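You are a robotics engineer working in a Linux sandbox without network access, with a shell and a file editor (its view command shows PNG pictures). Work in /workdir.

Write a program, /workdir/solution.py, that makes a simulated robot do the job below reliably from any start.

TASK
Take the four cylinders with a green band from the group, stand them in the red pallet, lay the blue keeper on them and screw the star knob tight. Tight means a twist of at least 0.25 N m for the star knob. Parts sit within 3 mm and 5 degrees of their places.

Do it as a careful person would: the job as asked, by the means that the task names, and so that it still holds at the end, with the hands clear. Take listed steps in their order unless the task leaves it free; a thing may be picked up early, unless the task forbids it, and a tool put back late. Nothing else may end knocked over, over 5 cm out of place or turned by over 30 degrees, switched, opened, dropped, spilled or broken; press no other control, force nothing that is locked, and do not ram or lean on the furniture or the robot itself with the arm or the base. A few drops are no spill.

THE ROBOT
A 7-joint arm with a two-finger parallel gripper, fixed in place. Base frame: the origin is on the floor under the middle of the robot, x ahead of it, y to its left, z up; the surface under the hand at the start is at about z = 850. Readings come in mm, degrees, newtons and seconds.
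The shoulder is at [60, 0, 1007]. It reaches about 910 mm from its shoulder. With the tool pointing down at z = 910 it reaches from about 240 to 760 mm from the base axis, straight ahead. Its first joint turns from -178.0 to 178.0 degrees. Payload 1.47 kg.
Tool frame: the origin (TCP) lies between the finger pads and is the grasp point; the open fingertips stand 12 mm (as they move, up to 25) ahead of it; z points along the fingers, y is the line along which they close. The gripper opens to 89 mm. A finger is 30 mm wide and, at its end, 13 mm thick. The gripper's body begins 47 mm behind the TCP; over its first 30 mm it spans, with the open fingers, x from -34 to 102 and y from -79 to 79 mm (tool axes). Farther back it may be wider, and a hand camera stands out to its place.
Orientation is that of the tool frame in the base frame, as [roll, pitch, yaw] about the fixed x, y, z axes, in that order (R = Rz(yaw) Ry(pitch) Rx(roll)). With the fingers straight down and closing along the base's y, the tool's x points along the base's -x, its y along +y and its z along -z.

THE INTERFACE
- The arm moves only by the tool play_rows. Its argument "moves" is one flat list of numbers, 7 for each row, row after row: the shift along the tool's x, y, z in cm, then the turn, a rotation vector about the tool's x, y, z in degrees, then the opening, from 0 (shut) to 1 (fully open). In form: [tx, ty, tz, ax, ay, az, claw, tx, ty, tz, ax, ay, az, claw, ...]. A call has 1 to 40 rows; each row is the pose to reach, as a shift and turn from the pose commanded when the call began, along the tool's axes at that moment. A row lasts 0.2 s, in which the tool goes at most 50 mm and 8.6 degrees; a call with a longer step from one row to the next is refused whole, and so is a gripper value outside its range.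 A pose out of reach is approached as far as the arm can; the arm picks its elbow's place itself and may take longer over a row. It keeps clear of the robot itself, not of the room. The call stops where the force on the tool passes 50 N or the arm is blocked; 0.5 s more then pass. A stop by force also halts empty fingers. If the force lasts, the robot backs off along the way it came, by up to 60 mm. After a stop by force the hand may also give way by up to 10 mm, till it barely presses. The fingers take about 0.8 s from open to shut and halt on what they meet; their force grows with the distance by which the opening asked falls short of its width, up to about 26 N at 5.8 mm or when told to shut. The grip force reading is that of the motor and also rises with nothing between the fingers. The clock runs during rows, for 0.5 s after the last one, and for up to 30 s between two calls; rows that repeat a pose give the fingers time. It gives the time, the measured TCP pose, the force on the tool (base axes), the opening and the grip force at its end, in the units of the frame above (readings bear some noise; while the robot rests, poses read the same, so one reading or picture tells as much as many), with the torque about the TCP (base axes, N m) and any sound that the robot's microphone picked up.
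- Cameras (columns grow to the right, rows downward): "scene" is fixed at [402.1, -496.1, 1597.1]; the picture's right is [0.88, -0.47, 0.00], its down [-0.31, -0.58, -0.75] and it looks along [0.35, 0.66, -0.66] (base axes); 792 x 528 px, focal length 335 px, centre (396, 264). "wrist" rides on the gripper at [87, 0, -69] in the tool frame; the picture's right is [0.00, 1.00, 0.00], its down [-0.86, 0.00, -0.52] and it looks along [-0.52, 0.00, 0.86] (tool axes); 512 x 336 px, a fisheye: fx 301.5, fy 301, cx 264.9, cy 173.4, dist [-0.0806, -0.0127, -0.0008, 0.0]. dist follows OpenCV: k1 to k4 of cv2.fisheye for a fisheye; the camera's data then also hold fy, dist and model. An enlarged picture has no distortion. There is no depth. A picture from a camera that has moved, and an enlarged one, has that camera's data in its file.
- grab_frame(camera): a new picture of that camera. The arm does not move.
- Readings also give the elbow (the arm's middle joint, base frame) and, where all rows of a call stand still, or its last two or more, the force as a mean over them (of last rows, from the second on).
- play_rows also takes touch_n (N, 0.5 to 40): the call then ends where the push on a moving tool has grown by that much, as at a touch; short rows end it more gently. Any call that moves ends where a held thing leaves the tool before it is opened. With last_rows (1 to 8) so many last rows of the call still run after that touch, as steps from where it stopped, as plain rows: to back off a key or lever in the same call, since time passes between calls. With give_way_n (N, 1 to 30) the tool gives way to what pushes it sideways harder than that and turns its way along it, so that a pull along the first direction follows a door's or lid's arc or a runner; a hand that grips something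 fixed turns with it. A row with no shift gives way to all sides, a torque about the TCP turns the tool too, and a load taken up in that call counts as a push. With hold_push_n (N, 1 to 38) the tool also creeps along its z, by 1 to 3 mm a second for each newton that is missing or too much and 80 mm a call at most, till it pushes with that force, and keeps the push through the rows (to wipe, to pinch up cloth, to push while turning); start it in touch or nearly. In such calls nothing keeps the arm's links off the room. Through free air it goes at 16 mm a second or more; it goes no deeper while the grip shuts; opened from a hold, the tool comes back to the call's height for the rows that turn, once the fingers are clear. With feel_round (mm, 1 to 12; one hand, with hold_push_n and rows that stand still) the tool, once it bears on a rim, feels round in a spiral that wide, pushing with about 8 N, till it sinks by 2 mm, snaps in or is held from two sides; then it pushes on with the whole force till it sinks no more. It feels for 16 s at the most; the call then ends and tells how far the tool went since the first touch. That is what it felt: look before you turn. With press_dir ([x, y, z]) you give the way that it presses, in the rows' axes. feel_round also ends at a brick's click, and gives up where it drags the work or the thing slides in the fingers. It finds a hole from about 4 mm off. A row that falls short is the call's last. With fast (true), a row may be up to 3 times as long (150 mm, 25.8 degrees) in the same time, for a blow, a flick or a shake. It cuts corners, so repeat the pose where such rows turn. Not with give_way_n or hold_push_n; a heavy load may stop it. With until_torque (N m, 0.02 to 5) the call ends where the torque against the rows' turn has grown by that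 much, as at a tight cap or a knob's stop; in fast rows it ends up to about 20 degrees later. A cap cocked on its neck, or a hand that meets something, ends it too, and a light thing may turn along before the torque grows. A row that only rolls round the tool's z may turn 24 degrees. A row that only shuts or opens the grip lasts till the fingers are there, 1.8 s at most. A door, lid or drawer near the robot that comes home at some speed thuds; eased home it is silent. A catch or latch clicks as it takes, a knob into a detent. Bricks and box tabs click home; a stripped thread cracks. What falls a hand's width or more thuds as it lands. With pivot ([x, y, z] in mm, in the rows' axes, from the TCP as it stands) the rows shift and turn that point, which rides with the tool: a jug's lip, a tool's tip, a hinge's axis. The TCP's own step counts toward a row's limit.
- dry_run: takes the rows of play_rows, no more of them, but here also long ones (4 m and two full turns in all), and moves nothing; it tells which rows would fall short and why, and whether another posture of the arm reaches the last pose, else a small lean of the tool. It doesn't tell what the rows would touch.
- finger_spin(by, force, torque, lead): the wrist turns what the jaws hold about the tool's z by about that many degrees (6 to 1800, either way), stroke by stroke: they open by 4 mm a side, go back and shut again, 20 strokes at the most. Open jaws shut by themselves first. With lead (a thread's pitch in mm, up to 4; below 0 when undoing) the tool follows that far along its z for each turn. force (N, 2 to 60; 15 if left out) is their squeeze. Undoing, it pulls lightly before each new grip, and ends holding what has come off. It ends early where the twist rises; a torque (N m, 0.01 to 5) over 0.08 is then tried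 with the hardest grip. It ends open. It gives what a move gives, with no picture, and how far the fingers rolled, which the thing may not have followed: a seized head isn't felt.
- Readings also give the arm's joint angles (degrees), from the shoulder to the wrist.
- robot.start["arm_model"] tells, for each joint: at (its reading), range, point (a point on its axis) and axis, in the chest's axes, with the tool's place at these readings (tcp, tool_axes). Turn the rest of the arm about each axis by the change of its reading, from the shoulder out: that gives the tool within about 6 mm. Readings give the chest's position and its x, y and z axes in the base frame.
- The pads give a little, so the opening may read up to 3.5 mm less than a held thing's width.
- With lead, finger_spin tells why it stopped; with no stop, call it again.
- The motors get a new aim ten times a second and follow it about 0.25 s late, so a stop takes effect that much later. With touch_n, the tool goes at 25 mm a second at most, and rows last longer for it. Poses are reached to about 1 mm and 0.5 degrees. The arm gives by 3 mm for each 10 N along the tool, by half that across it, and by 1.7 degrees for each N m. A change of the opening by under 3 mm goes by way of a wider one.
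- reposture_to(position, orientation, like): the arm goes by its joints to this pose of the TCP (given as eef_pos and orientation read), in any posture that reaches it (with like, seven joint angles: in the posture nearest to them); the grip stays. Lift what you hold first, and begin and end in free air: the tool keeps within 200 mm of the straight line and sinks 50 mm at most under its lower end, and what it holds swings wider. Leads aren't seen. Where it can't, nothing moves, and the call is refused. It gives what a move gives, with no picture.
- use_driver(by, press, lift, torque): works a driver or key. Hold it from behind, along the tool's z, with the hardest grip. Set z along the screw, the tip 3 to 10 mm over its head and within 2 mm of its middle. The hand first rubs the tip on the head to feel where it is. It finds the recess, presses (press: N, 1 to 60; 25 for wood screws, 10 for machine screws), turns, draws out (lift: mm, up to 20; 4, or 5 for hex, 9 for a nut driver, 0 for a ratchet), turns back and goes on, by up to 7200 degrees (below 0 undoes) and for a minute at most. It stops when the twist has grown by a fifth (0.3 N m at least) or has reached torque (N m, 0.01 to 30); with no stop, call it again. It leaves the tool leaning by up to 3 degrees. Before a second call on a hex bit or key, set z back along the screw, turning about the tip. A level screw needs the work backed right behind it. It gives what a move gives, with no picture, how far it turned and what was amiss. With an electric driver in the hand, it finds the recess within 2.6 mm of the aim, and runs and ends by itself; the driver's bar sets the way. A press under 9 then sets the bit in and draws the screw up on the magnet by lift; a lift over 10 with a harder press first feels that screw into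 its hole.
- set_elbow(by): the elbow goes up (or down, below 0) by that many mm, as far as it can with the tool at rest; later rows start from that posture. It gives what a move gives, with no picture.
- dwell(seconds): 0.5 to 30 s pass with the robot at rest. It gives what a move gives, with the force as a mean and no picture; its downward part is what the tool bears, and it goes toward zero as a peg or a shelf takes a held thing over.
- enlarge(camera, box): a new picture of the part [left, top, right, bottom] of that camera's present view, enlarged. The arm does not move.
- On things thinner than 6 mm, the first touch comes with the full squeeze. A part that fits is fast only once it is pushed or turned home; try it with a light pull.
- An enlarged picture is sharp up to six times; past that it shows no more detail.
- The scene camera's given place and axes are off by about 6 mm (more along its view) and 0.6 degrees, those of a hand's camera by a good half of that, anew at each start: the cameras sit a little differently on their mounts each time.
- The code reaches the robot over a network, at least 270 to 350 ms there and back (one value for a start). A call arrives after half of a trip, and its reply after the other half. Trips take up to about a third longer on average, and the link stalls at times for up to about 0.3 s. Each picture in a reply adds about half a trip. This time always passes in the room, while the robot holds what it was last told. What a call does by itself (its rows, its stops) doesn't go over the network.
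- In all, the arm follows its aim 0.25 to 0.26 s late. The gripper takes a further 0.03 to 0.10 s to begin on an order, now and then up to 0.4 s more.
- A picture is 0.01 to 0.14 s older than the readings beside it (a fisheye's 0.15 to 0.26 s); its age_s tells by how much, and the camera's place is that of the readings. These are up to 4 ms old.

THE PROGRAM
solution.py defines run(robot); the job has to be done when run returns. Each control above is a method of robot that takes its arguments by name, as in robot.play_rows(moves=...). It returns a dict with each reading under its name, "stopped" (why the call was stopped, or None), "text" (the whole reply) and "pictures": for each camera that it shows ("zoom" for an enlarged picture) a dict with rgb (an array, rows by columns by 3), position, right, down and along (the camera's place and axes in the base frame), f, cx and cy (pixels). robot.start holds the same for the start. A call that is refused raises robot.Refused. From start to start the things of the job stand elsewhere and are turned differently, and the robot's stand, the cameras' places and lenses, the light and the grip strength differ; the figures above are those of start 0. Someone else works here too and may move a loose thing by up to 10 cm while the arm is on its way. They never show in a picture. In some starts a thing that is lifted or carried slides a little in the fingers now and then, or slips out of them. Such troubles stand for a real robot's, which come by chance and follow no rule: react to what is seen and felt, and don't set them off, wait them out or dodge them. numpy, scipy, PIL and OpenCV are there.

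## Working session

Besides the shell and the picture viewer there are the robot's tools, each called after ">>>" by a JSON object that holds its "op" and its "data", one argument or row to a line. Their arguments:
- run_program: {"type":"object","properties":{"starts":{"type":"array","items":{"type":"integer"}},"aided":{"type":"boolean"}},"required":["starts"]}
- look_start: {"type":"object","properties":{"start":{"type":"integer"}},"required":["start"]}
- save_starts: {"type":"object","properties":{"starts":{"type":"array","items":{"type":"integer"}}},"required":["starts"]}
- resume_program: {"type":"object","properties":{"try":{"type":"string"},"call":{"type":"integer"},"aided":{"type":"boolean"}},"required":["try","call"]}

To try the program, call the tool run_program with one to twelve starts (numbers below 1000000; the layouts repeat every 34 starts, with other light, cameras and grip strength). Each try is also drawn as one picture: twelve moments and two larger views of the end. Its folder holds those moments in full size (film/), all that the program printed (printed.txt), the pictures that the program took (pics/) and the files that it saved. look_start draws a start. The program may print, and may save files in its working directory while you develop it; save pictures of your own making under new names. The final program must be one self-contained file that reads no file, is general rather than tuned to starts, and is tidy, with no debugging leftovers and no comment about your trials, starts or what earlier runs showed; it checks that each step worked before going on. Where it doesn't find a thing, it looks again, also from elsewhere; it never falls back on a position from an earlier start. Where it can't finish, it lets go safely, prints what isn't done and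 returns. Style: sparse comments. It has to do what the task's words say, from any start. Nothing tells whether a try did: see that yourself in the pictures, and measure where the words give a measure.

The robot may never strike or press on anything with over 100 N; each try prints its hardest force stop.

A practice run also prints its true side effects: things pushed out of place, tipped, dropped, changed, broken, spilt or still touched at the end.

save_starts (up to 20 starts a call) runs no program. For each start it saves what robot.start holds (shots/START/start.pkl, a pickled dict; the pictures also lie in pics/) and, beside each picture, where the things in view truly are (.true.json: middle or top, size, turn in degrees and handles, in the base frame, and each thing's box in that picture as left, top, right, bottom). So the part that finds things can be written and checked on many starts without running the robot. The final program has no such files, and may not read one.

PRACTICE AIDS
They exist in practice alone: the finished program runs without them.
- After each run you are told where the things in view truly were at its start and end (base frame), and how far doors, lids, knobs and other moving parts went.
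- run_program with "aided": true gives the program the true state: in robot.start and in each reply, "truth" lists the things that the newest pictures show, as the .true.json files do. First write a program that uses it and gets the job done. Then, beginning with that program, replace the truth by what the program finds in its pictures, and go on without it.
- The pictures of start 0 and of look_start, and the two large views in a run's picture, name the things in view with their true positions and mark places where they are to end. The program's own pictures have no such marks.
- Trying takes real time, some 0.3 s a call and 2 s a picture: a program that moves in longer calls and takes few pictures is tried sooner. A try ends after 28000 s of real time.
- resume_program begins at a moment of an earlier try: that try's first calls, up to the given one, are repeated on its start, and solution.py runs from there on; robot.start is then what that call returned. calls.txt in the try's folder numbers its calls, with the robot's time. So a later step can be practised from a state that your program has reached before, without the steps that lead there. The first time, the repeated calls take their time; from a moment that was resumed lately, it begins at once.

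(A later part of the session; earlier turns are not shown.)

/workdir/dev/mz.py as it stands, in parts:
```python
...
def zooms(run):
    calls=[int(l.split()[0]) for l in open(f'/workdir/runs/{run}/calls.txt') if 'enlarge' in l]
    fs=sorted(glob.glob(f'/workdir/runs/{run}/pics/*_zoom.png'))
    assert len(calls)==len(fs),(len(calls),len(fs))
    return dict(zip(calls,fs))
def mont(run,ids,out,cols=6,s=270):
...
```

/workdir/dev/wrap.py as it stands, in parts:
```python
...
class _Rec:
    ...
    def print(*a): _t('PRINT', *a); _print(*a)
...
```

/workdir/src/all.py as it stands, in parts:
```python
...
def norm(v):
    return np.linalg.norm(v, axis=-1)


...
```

>>> {"op": "run_program", "data": {
  "starts": [324,325,326,327,328,329,330,331,332,333]
}}

```text
start 324: the program ran to its end; ended at 1018 s after 394 calls; force stops 0; side effects: none; picture: runs/044_start324/film.png
truly, at the start (base frame, mm): transfer pallet middle [268.0, 325.0, 936.0], turned -62.0 degrees; banded cylinder middle [312.0, 615.0, 909.0], turned 61.0 degrees; banded cylinder middle [449.0, 420.0, 909.0], turned 136.0 degrees; banded cylinder middle [533.0, 356.0, 909.0], turned -105.0 degrees; banded cylinder middle [420.0, 546.0, 909.0], turned 33.0 degrees; keeper cross middle [477.0, 157.0, 873.0], turned 65.0 degrees; star knob middle [592.0, 294.0, 865.0], turned -56.0 degrees
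truly, at the end (base frame, mm): transfer pallet middle [268.0, 325.0, 936.0], turned -62.0 degrees; banded cylinder middle [249.0, 264.0, 921.0], turned 140.0 degrees; banded cylinder middle [286.0, 385.0, 921.0], turned 119.0 degrees; banded cylinder middle [328.0, 306.0, 921.0], turned -116.0 degrees; banded cylinder middle [207.0, 343.0, 921.0], turned 52.0 degrees; keeper cross middle [267.0, 325.0, 988.0], turned 28.0 degrees; star knob middle [268.0, 325.0, 1023.0], turned 124.0 degrees
Setback: the banded cylinder is no longer where it was.
Done: four cylinders and the keeper are on the pallet, and the knob is tight.

start 325: the program ran to its end; ended at 964 s after 365 calls; force stops 0; side effects: none; picture: runs/044_start325/film.png
truly, at the start (base frame, mm): transfer pallet middle [196.0, 323.0, 936.0], turned -65.0 degrees; banded cylinder middle [367.0, 620.0, 909.0], turned -102.0 degrees; banded cylinder middle [419.0, 307.0, 909.0], turned -56.0 degrees; banded cylinder middle [298.0, 472.0, 909.0], turned -64.0 degrees; banded cylinder middle [399.0, 459.0, 909.0], turned 118.0 degrees; keeper cross middle [499.0, 113.0, 873.0], turned -114.0 degrees; star knob middle [568.0, -21.0, 869.0], turned -101.0 degrees; keeper tray middle [488.0, 37.0, 857.0], turned -19.0 degrees
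truly, at the end (base frame, mm): transfer pallet middle [196.0, 323.0, 936.0], turned -65.0 degrees; banded cylinder middle [174.0, 262.0, 921.0], turned -151.0 degrees; banded cylinder middle [218.0, 381.0, 921.0], turned -56.0 degrees; banded cylinder middle [255.0, 300.0, 921.0], turned -104.0 degrees; banded cylinder middle [136.0, 346.0, 921.0], turned -172.0 degrees; keeper cross middle [196.0, 322.0, 988.0], turned -66.0 degrees; star knob middle [196.0, 323.0, 1023.0], turned 13.0 degrees
Done: four cylinders and the keeper are on the pallet, and the knob is tight.

start 326: the program ran to its end; ended at 972 s after 368 calls; force stops 0; side effects: none; picture: runs/044_start326/film.png
truly, at the start (base frame, mm): transfer pallet middle [238.0, 358.0, 936.0], turned 43.0 degrees; banded cylinder middle [404.0, 440.0, 909.0], turned 145.0 degrees; banded cylinder middle [159.0, 528.0, 909.0], turned 95.0 degrees; banded cylinder middle [359.0, 585.0, 909.0], turned -14.0 degrees; banded cylinder middle [217.0, 711.0, 909.0], turned -159.0 degrees; keeper cross middle [380.0, 174.0, 873.0], turned -58.0 degrees; star knob middle [535.0, 273.0, 869.0], turned 41.0 degrees; keeper tray middle [483.0, 219.0, 857.0], turned -51.0 degrees; black cylinder middle [490.0, 514.0, 909.0], turned 66.0 degrees; black cylinder middle [563.0, 513.0, 909.0], turned 103.0 degrees; black cylinder middle [488.0, 587.0, 909.0], turned 29.0 degrees; black cylinder middle [560.0, 588.0, 909.0], turned 140.0 degrees; black cylinder middle [484.0, 660.0, 909.0], turned -8.0 degrees
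truly, at the end (base frame, mm): transfer pallet middle [238.0, 358.0, 936.0], turned 43.0 degrees; banded cylinder middle [302.0, 354.0, 921.0], turned 134.0 degrees; banded cylinder middle [242.0, 421.0, 921.0], turned 85.0 degrees; banded cylinder middle [175.0, 361.0, 921.0], turned 37.0 degrees; banded cylinder middle [236.0, 294.0, 921.0], turned -168.0 degrees; keeper cross middle [238.0, 358.0, 988.0], turned -47.0 degrees; star knob middle [238.0, 358.0, 1023.0], turned -176.0 degrees
Done: four cylinders and the keeper are on the pallet, and the knob is tight.

start 327: the program ran to its end; ended at 938 s after 360 calls; force stops 0; side effects: none; picture: runs/044_start327/film.png
truly, at the start (base frame, mm): transfer pallet middle [408.0, 65.0, 936.0], turned 56.0 degrees; banded cylinder middle [643.0, 247.0, 909.0], turned -161.0 degrees; banded cylinder middle [596.0, 68.0, 909.0], turned -149.0 degrees; banded cylinder middle [620.0, -13.0, 909.0], turned 158.0 degrees; banded cylinder middle [670.0, 148.0, 909.0], turned -22.0 degrees; keeper cross middle [634.0, -241.0, 871.0], turned 81.0 degrees; star knob middle [500.0, -341.0, 869.0], turned 14.0 degrees; keeper tray middle [476.0, -230.0, 857.0], turned -90.0 degrees; black cylinder middle [710.0, -83.0, 909.0], turned 21.0 degrees
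truly, at the end (base frame, mm): transfer pallet middle [408.0, 65.0, 936.0], turned 56.0 degrees; banded cylinder middle [345.0, 54.0, 921.0], turned -110.0 degrees; banded cylinder middle [420.0, 4.0, 921.0], turned -179.0 degrees; banded cylinder middle [470.0, 78.0, 921.0], turned 149.0 degrees; banded cylinder middle [396.0, 128.0, 921.0], turned 111.0 degrees; keeper cross middle [408.0, 66.0, 988.0], turned 146.0 degrees; star knob middle [408.0, 65.0, 1023.0], turned 59.0 degrees
Done: four cylinders and the keeper are on the pallet, and the knob is tight.

start 328: the program ran to its end; ended at 1056 s after 402 calls; force stops 0; side effects: none; picture: runs/044_start328/film.png
truly, at the start (base frame, mm): transfer pallet middle [231.0, 301.0, 936.0], turned -94.0 degrees; banded cylinder middle [455.0, 480.0, 909.0], turned -48.0 degrees; banded cylinder middle [390.0, 612.0, 909.0], turned -19.0 degrees; banded cylinder middle [483.0, 312.0, 909.0], turned -65.0 degrees; banded cylinder middle [355.0, 464.0, 909.0], turned -77.0 degrees; keeper cross middle [543.0, 95.0, 874.0], turned -44.0 degrees; star knob middle [377.0, 201.0, 865.0], turned -130.0 degrees
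truly, at the end (base frame, mm): transfer pallet middle [231.0, 301.0, 936.0], turned -94.0 degrees; banded cylinder middle [272.0, 254.0, 921.0], turned 172.0 degrees; banded cylinder middle [182.0, 259.0, 921.0], turned -1.0 degrees; banded cylinder middle [279.0, 342.0, 921.0], turned -4.0 degrees; banded cylinder middle [189.0, 350.0, 921.0], turned 32.0 degrees; keeper cross middle [230.0, 302.0, 988.0], turned -4.0 degrees; star knob middle [231.0, 301.0, 1023.0], turned -85.0 degrees
Setback: the star knob has left the fingers.
Done: four cylinders and the keeper are on the pallet, and the knob is tight.

start 329: the program ran to its end; ended at 984 s after 363 calls; force stops 0; side effects: none; picture: runs/044_start329/film.png
truly, at the start (base frame, mm): transfer pallet middle [211.0, 360.0, 936.0], turned 42.0 degrees; banded cylinder middle [370.0, 676.0, 909.0], turned -29.0 degrees; banded cylinder middle [241.0, 569.0, 909.0], turned -34.0 degrees; banded cylinder middle [300.0, 519.0, 909.0], turned -109.0 degrees; banded cylinder middle [380.0, 581.0, 909.0], turned 133.0 degrees; keeper cross middle [474.0, 312.0, 873.0], turned -137.0 degrees; star knob middle [634.0, 145.0, 865.0], turned -48.0 degrees; keeper tray middle [452.0, 231.0, 857.0], turned -45.0 degrees; black cylinder middle [490.0, 514.0, 909.0], turned 66.0 degrees
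truly, at the end (base frame, mm): transfer pallet middle [211.0, 360.0, 936.0], turned 42.0 degrees; banded cylinder middle [208.0, 296.0, 921.0], turned -49.0 degrees; banded cylinder middle [274.0, 356.0, 921.0], turned -55.0 degrees; banded cylinder middle [214.0, 423.0, 921.0], turned -19.0 degrees; banded cylinder middle [148.0, 363.0, 921.0], turned 12.0 degrees; keeper cross middle [211.0, 359.0, 988.0], turned -48.0 degrees; star knob middle [211.0, 360.0, 1023.0], turned 14.0 degrees
Done: four cylinders and the keeper are on the pallet, and the knob is tight.

start 330: the program ran to its end; ended at 1033 s after 387 calls; force stops 0; side effects: none; picture: runs/044_start330/film.png
truly, at the start (base frame, mm): transfer pallet middle [261.0, 262.0, 936.0], turned -135.0 degrees; banded cylinder middle [357.0, 547.0, 909.0], turned 137.0 degrees; banded cylinder middle [412.0, 500.0, 909.0], turned 42.0 degrees; banded cylinder middle [591.0, 276.0, 909.0], turned 43.0 degrees; banded cylinder middle [119.0, 393.0, 909.0], turned -140.0 degrees; keeper cross middle [487.0, 9.0, 873.0], turned 143.0 degrees; star knob middle [646.0, 101.0, 869.0], turned 91.0 degrees; keeper tray middle [543.0, 102.0, 857.0], turned -35.0 degrees
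truly, at the end (base frame, mm): transfer pallet middle [261.0, 262.0, 936.0], turned -135.0 degrees; banded cylinder middle [196.0, 261.0, 921.0], turned -73.0 degrees; banded cylinder middle [324.0, 261.0, 921.0], turned 56.0 degrees; banded cylinder middle [261.0, 198.0, 921.0], turned -34.0 degrees; banded cylinder middle [260.0, 324.0, 921.0], turned -139.0 degrees; keeper cross middle [260.0, 262.0, 988.0], turned -135.0 degrees; star knob middle [261.0, 262.0, 1023.0], turned 174.0 degrees
Setback: the banded cylinder is no longer where it was.
Done: four cylinders and the keeper are on the pallet, and the knob is tight.

start 331: the program ran to its end; ended at 1048 s after 404 calls; force stops 0; side effects: none; picture: runs/044_start331/film.png
truly, at the start (base frame, mm): transfer pallet middle [221.0, 354.0, 936.0], turned -7.0 degrees; banded cylinder middle [249.0, 695.0, 909.0], turned -64.0 degrees; banded cylinder middle [428.0, 429.0, 909.0], turned -18.0 degrees; banded cylinder middle [322.0, 548.0, 909.0], turned 148.0 degrees; banded cylinder middle [358.0, 624.0, 909.0], turned 175.0 degrees; keeper cross middle [472.0, 183.0, 874.0], turned -111.0 degrees; star knob middle [635.0, 289.0, 865.0], turned -161.0 degrees
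truly, at the end (base frame, mm): transfer pallet middle [221.0, 354.0, 936.0], turned -7.0 degrees; banded cylinder middle [171.0, 314.0, 921.0], turned -139.0 degrees; banded cylinder middle [272.0, 393.0, 921.0], turned 49.0 degrees; banded cylinder middle [181.0, 403.0, 921.0], turned -172.0 degrees; banded cylinder middle [262.0, 305.0, 921.0], turned -16.0 degrees; keeper cross middle [221.0, 354.0, 988.0], turned -96.0 degrees; star knob middle [221.0, 354.0, 1023.0], turned -71.0 degrees
Setback: the banded cylinder has slipped.
Done: four cylinders and the keeper are on the pallet, and the knob is tight.

start 332: the program ran to its end; ended at 977 s after 371 calls; force stops 0; side effects: none; picture: runs/044_start332/film.png
truly, at the start (base frame, mm): transfer pallet middle [182.0, 400.0, 936.0], turned -48.0 degrees; banded cylinder middle [431.0, 472.0, 909.0], turned 137.0 degrees; banded cylinder middle [390.0, 642.0, 909.0], turned -39.0 degrees; banded cylinder middle [353.0, 444.0, 909.0], turned -7.0 degrees; banded cylinder middle [297.0, 505.0, 909.0], turned 17.0 degrees; keeper cross middle [389.0, 201.0, 873.0], turned -131.0 degrees; star knob middle [578.0, 138.0, 865.0], turned -6.0 degrees; black cylinder middle [490.0, 514.0, 909.0], turned 66.0 degrees; keeper tray middle [483.0, 253.0, 857.0], turned -32.0 degrees; black cylinder middle [488.0, 587.0, 909.0], turned 29.0 degrees; black cylinder middle [564.0, 513.0, 909.0], turned 103.0 degrees; black cylinder middle [560.0, 588.0, 909.0], turned 140.0 degrees; black cylinder middle [485.0, 660.0, 909.0], turned -8.0 degrees
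truly, at the end (base frame, mm): transfer pallet middle [182.0, 400.0, 936.0], turned -48.0 degrees; banded cylinder middle [119.0, 403.0, 921.0], turned -103.0 degrees; banded cylinder middle [179.0, 336.0, 921.0], turned -39.0 degrees; banded cylinder middle [186.0, 463.0, 921.0], turned 83.0 degrees; banded cylinder middle [245.0, 396.0, 921.0], turned -13.0 degrees; keeper cross middle [182.0, 399.0, 988.0], turned -138.0 degrees; star knob middle [182.0, 400.0, 1023.0], turned -45.0 degrees
Done: four cylinders and the keeper are on the pallet, and the knob is tight.

start 333: the program ran to its end; ended at 1146 s after 473 calls; force stops 0; side effects: none; picture: runs/044_start333/film.png
truly, at the start (base frame, mm): transfer pallet middle [186.0, 357.0, 936.0], turned -115.0 degrees; banded cylinder middle [282.0, 639.0, 909.0], turned 98.0 degrees; banded cylinder middle [380.0, 315.0, 909.0], turned 144.0 degrees; banded cylinder middle [442.0, 376.0, 909.0], turned 80.0 degrees; banded cylinder middle [525.0, 313.0, 909.0], turned -45.0 degrees; keeper cross middle [643.0, 134.0, 872.0], turned -45.0 degrees; star knob middle [367.0, 69.0, 865.0], turned -18.0 degrees; black cylinder middle [490.0, 443.0, 909.0], turned 66.0 degrees; black cylinder middle [488.0, 516.0, 909.0], turned 29.0 degrees; black cylinder middle [485.0, 589.0, 909.0], turned -8.0 degrees; black cylinder middle [564.0, 443.0, 909.0], turned 103.0 degrees; black cylinder middle [560.0, 517.0, 909.0], turned 140.0 degrees; black cylinder middle [484.0, 666.0, 909.0], turned -45.0 degrees; keeper tray middle [494.0, 147.0, 857.0], turned -46.0 degrees
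truly, at the end (base frame, mm): transfer pallet middle [186.0, 357.0, 936.0], turned -115.0 degrees; banded cylinder middle [207.0, 298.0, 921.0], turned -164.0 degrees; banded cylinder middle [245.0, 378.0, 921.0], turned 84.0 degrees; banded cylinder middle [165.0, 417.0, 921.0], turned 157.0 degrees; banded cylinder middle [126.0, 337.0, 921.0], turned 125.0 degrees; keeper cross middle [186.0, 358.0, 988.0], turned 64.0 degrees; star knob middle [186.0, 357.0, 1023.0], turned 14.0 degrees
Setback: the banded cylinder has slipped.
Setback: the arm was stopped while lifting.
Done: four cylinders and the keeper are on the pallet, and the knob is tight.
```

```bash
cd /workdir && cat > dev/measure.py <<'EOF'
import numpy as np
D = {
300:((254,428,-30),[(270,367),(238,490),(315,444),(192,411)],(253,428,-30),(254,428)),
301:((164,313,9),[(126,262),(214,276),(200,365),(112,350)],(163,313,-171),(164,313)),
302:((208,327,42),[(205,264),(271,323),(145,331),(213,390)],(208,327,131),(208,327)),
303:((194,323,-172),[(245,285),(232,373),(156,273),(144,360)],(194,323,-82),(194,323)),
304:((304,312,-35),[(240,302),(367,323),(292,375),(314,250)],(303,313,54),(304,312)),
305:((178,340,91),[(133,295),(223,294),(222,385),(132,383)],(178,339,-179),(178,340)),
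306:((186,324,77),[(239,358),(152,378),(220,270),(131,292)],(186,324,-14),(186,324)),
307:((193,303,124),[(130,315),(205,364),(255,290),(180,240)],(192,302,123),(193,303)),
308:((134,344,76),[(79,312),(188,375),(165,289),(102,398)],(133,344,-15),(134,344)),
309:((150,611,-114),[(208,634),(174,551),(128,671),(90,587)],(150,611,-24),(150,611)),
310:((264,272,138),[(268,209),(327,276),(259,337),(201,269)],(264,272,-41),(264,272)),
311:((260,256,151),[(276,195),(242,316),(199,239),(320,273)],(259,256,61),(260,256)),
312:((192,398,105),[(159,343),(246,366),(137,429),(224,453)],(192,398,-165),(192,398)),
313:((207,319,112),[(181,260),(265,293),(232,378),(149,344)],(207,319,21),(207,319)),
314:((299,201,67),[(323,143),(358,224),(275,260),(240,178)],(298,202,67),(299,201)),
315:((271,244,-45),[(269,179),(271,306),(207,244),(335,243)],(270,243,-46),(271,244)),
316:((211,271,24),[(187,211),(234,330),(269,248),(152,294)],(210,272,-66),(211,271)),
317:((286,281,-57),[(273,220),(299,343),(224,294),(347,268)],(286,281,-57),(286,281)),
318:((200,393,150),[(217,331),(138,377),(184,454),(261,409)],(200,393,60),(200,393)),
319:((373,291,-168),[(339,238),(407,344),(426,256),(320,325)],(373,290,12),(373,291)),
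320:((427,135,-15),[(395,190),(458,81),(371,103),(481,168)],(426,136,-15),(427,135)),
321:((337,327,119),[(318,266),(355,388),(397,311),(275,344)],(336,327,-61),(337,327)),
322:((364,112,115),[(342,52),(424,91),(387,171),(305,134)],(364,112,-155),(364,112)),
323:((253,321,141),[(246,383),(190,314),(317,326),(260,257)],(253,320,-39),(253,321)),
324:((268,325,-62),[(249,264),(286,385),(328,306),(207,343)],(267,325,28),(268,325)),
325:((196,323,-65),[(174,262),(218,381),(255,300),(136,346)],(196,322,-66),(196,323)),
326:((238,358,43),[(302,354),(242,421),(175,361),(236,294)],(238,358,-47),(238,358)),
327:((408,65,56),[(345,54),(420,4),(470,78),(396,128)],(408,66,146),(408,65)),
328:((231,301,-94),[(272,254),(182,259),(279,342),(189,350)],(230,302,-4),(231,301)),
329:((211,360,42),[(208,296),(274,356),(214,423),(148,363)],(211,359,-48),(211,360)),
330:((261,262,-135),[(196,261),(324,261),(261,198),(260,324)],(260,262,-135),(261,262)),
331:((221,354,-7),[(171,314),(272,393),(181,403),(262,305)],(221,354,-96),(221,354)),
332:((182,400,-48),[(119,403),(179,336),(186,463),(245,396)],(182,399,-138),(182,400)),
333:((186,357,-115),[(207,298),(245,378),(165,417),(126,337)],(186,358,64),(186,357)),
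}
w=[]
for s,(p,c,k,n) in D.items():
    a=np.radians(p[2]+45+90*np.arange(4)); P=np.array(p[:2])+45*2**.5*np.c_[np.cos(a),np.sin(a)]
    d=np.linalg.norm(np.array(c)[:,None]-P,axis=2)
    assert sorted(d.argmin(1))==[0,1,2,3]
    w.append((d.min(1).max(),np.hypot(k[0]-p[0],k[1]-p[1]),abs((k[2]-p[2]+45)%90-45),np.hypot(n[0]-p[0],n[1]-p[1])))
print(len(w),'worst cyl mm, keeper mm, keeper deg, knob mm:',np.round(np.max(w,0),1))
EOF
python dev/measure.py; cat runs/044_start333/printed.txt; sed -n 1,400p runs/044_start333/calls.txt | awk '{printf "%s:%s ", $1, $4}' | cut -c1-3500; echo; ls runs/044_start333/pics | wc -l; sed -n 1,30p dev/mz.py
```

```text
34 worst cyl mm, keeper mm, keeper deg, knob mm: [2.4 1.4 1.  0. ]
Setback: the banded cylinder has slipped.
Setback: the arm was stopped while lifting.
Done: four cylinders and the keeper are on the pallet, and the knob is tight.
1:play_rows 2:play_rows 3:play_rows 4:reposture_to 5:grab_frame 6:reposture_to 7:grab_frame 8:reposture_to 9:grab_frame 10:reposture_to 11:grab_frame 12:reposture_to 13:grab_frame 14:reposture_to 15:grab_frame 16:reposture_to 17:grab_frame 18:reposture_to 19:grab_frame 20:reposture_to 21:grab_frame 22:reposture_to 23:grab_frame 24:reposture_to 25:grab_frame 26:reposture_to 27:enlarge 28:reposture_to 29:enlarge 30:reposture_to 31:enlarge 32:play_rows 33:enlarge 34:play_rows 35:enlarge 36:play_rows 37:enlarge 38:play_rows 39:enlarge 40:play_rows 41:play_rows 42:reposture_to 43:enlarge 44:reposture_to 45:enlarge 46:reposture_to 47:enlarge 48:play_rows 49:play_rows 50:enlarge 51:play_rows 52:play_rows 53:play_rows 54:play_rows 55:play_rows 56:play_rows 57:enlarge 58:play_rows 59:play_rows 60:play_rows 61:play_rows 62:play_rows 63:play_rows 64:play_rows 65:reposture_to 66:grab_frame 67:reposture_to 68:grab_frame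 69:reposture_to 70:grab_frame 71:reposture_to 72:grab_frame 73:reposture_to 74:grab_frame 75:reposture_to 76:grab_frame 77:reposture_to 78:grab_frame 79:reposture_to 80:enlarge 81:reposture_to 82:enlarge 83:reposture_to 84:enlarge 85:reposture_to 86:enlarge 87:reposture_to 88:enlarge 89:reposture_to 90:enlarge 91:play_rows 92:play_rows 93:enlarge 94:play_rows 95:play_rows 96:play_rows 97:play_rows 98:play_rows 99:enlarge 100:play_rows 101:enlarge 102:enlarge 103:play_rows 104:play_rows 105:play_rows 106:play_rows 107:enlarge 108:play_rows 109:play_rows 110:play_rows 111:play_rows 112:play_rows 113:reposture_to 114:grab_frame 115:reposture_to 116:grab_frame 117:reposture_to 118:grab_frame 119:reposture_to 120:grab_frame 121:reposture_to 122:grab_frame 123:reposture_to 124:grab_frame 125:reposture_to 126:grab_frame 127:reposture_to 128:enlarge 129:reposture_to 130:enlarge 131:reposture_to 132:enlarge 133:reposture_to 134:enlarge 135:reposture_to 136:enlarge 137:reposture_to 138:enlarge 139:play_rows 140:play_rows 141:enlarge 142:play_rows 143:play_rows 144:play_rows 145:play_rows 146:enlarge 147:play_rows 148:enlarge 149:enlarge 150:play_rows 151:play_rows 152:enlarge 153:play_rows 154:play_rows 155:play_rows 156:play_rows 157:play_rows 158:reposture_to 159:grab_frame 160:reposture_to 161:grab_frame 162:reposture_to 163:grab_frame 164:reposture_to 165:grab_frame 166:reposture_to 167:grab_frame 168:reposture_to 169:grab_frame 170:reposture_to 171:grab_frame 172:reposture_to 173:enlarge 174:reposture_to 175:enlarge 176:reposture_to 177:enlarge 178:reposture_to 179:enlarge 180:reposture_to 181:enlarge 182:reposture_to 183:enlarge 184:play_rows 185:play_rows 186:enlarge 187:play_rows 188:play_rows 189:play_rows 190:play_rows 191:play_rows 192:play_rows 193:enlarge 194:play_rows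 195:play_rows 196:enlarge 197:enlarge 198:play_rows 199:play_rows 200:play_rows 201:enlarge 202:play_rows 203:play_rows 204:play_rows 205:play_rows 206:play_rows 207:reposture_to 208:grab_frame 209:reposture_to 210:grab_frame 211:reposture_to 212:grab_frame 213:reposture_to 214:grab_frame 215:reposture_to 216:grab_frame 217:reposture_to 218:grab_frame 219:reposture_to 220:grab_frame 221:reposture_to 222:enlarge 223:reposture_to 224:enlarge 225:reposture_to 226:enlarge 227:reposture_to 228:enlarge 229:reposture_to 230:enlarge 231:reposture_to 232:enlarge 233:play_rows 234:play_rows 235:enlarge 236:play_rows 237:play_rows 238:play_rows 239:play_rows 240:play_rows 241:play_rows 242:enlarge 243:play_rows 244:play_rows 245:enlarge 246:enlarge 247:play_rows 248:play_rows 

332
from PIL import Image, ImageDraw
import glob,os
def zooms(run):
    calls=[int(l.split()[0]) for l in open(f'/workdir/runs/{run}/calls.txt') if 'enlarge' in l]
    fs=sorted(glob.glob(f'/workdir/runs/{run}/pics/*_zoom.png'))
    assert len(calls)==len(fs),(len(calls),len(fs))
    return dict(zip(calls,fs))
def mont(run,ids,out,cols=6,s=270):
    Zs=zooms(run)
    rows=(len(ids)+cols-1)//cols
    W=Image.new('RGB',(cols*s,rows*s))
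    for i,n in enumerate(ids):
        im=Image.open(Zs[n]).convert('RGB'); im.thumbnail((s,s))
        ImageDraw.Draw(im).text((4,4),str(n),fill='yellow')
        W.paste(im,((i%cols)*s,(i//cols)*s))
    W.save(out)
```

View /workdir/runs/044_start333/film.png

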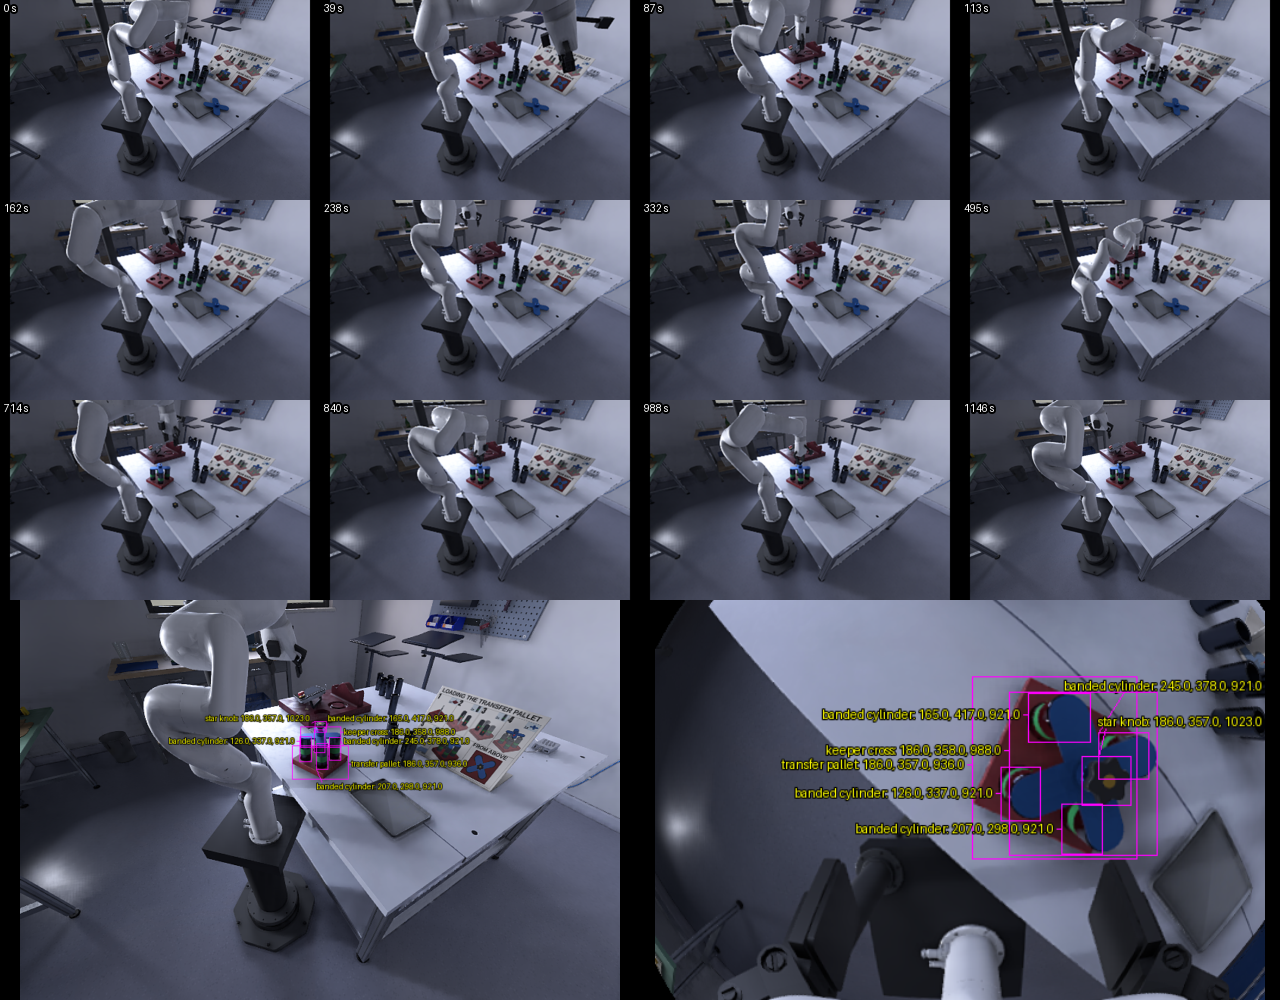

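```bash
cd /workdir && sed -n 248,473p runs/044_start333/calls.txt | awk '{printf "%s:%s ", $1, substr($4,1,4)}'; echo; cd dev && python -c "
import mz
Z=mz.zooms('044_start333'); ids=[k for k in Z if k>=275][:36]; print(ids)
mz.mont('044_start333',ids,'/workdir/dev/m333.png',cols=9,s=170)"
```

```text
248:play 249:enla 250:play 251:play 252:play 253:play 254:play 255:repo 256:grab 257:repo 258:grab 259:repo 260:grab 261:repo 262:grab 263:repo 264:grab 265:repo 266:grab 267:repo 268:grab 269:repo 270:enla 271:repo 272:enla 273:repo 274:enla 275:repo 276:enla 277:repo 278:enla 279:repo 280:enla 281:play 282:play 283:enla 284:play 285:play 286:play 287:play 288:play 289:play 290:enla 291:play 292:enla 293:enla 294:play 295:play 296:play 297:enla 298:play 299:play 300:play 301:play 302:play 303:repo 304:grab 305:repo 306:grab 307:repo 308:grab 309:repo 310:grab 311:repo 312:grab 313:repo 314:grab 315:repo 316:grab 317:repo 318:enla 319:repo 320:enla 321:repo 322:enla 323:repo 324:enla 325:repo 326:enla 327:repo 328:enla 329:play 330:play 331:enla 332:play 333:play 334:play 335:play 336:play 337:play 338:play 339:play 340:play 341:repo 342:grab 343:repo 344:grab 345:repo 346:grab 347:repo 348:grab 349:repo 350:grab 351:repo 352:grab 353:repo 354:grab 355:repo 356:enla 357:repo 358:enla 359:repo 360:enla 361:repo 362:enla 363:repo 364:enla 365:repo 366:enla 367:play 368:play 369:enla 370:play 371:play 372:play 373:play 374:play 375:play 376:enla 377:play 378:enla 379:enla 380:play 381:play 382:play 383:play 384:play 385:enla 386:play 387:enla 388:enla 389:play 390:play 391:play 392:play 393:play 394:enla 395:play 396:enla 397:enla 398:play 399:play 400:play 401:play 402:play 403:enla 404:play 405:enla 406:enla 407:play 408:play 409:play 410:play 411:play 412:enla 413:fing 414:play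 415:play 416:fing 417:play 418:play 419:fing 420:play 421:play 422:fing 423:play 424:play 425:fing 426:play 427:play 428:fing 429:play 430:play 431:fing 432:play 433:play 434:fing 435:play 436:play 437:fing 438:play 439:play 440:fing 441:play 442:play 443:fing 444:play 445:play 446:fing 447:play 448:play 449:fing 450:fing 451:play 452:play 453:play 454:repo 455:grab 456:repo 457:grab 458:repo 459:grab 460:repo 461:grab 462:repo 463:grab 464:repo 465:grab 466:repo 467:grab 468:repo 469:enla 470:repo 471:enla 472:repo 473:enla 
[276, 278, 280, 283, 290, 292, 293, 297, 318, 320, 322, 324, 326, 328, 331, 356, 358, 360, 362, 364, 366, 369, 376, 378, 379, 385, 387, 388, 394, 396, 397, 403, 405, 406, 412, 469]
```

View /workdir/dev/m333.png

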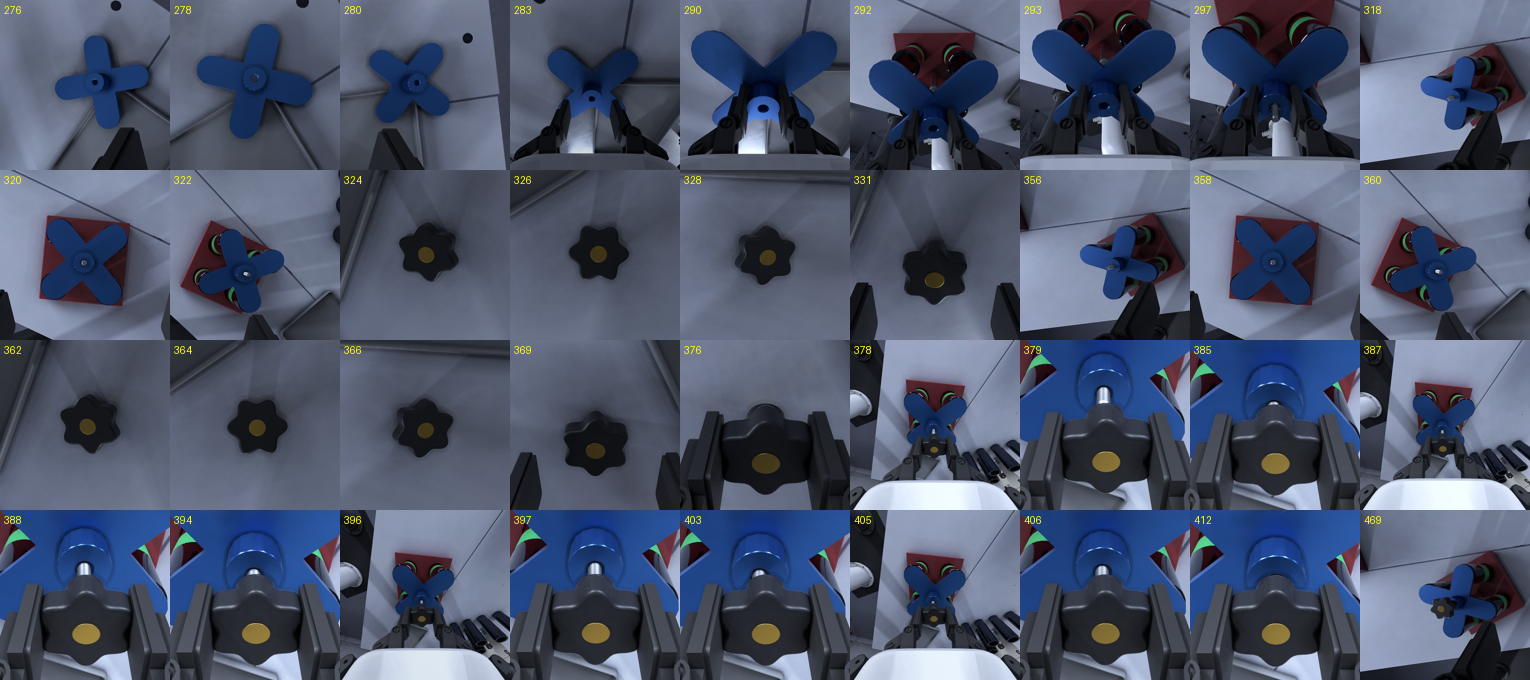

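```bash
cd /workdir && md5sum solution.py runs/042_start300/solution.py runs/044_start333/solution.py && grep -nE "open\(|pickle|truth|imwrite|\.save\(" solution.py; awk 'length>116' solution.py | wc -l; cat runs/04[234]_start*/printed.txt | sort | uniq -c
```

```text
ecc76b137f9e0ec5ab2385f1b66fc16b  solution.py
ecc76b137f9e0ec5ab2385f1b66fc16b  runs/042_start300/solution.py
ecc76b137f9e0ec5ab2385f1b66fc16b  runs/044_start333/solution.py
0
     34 Done: four cylinders and the keeper are on the pallet, and the knob is tight.
      1 Setback: the arm was stopped while lifting.
      6 Setback: the banded cylinder has slipped.
      8 Setback: the banded cylinder is no longer where it was.
      1 Setback: the pallet was not found.
      3 Setback: the star knob has left the fingers.
```

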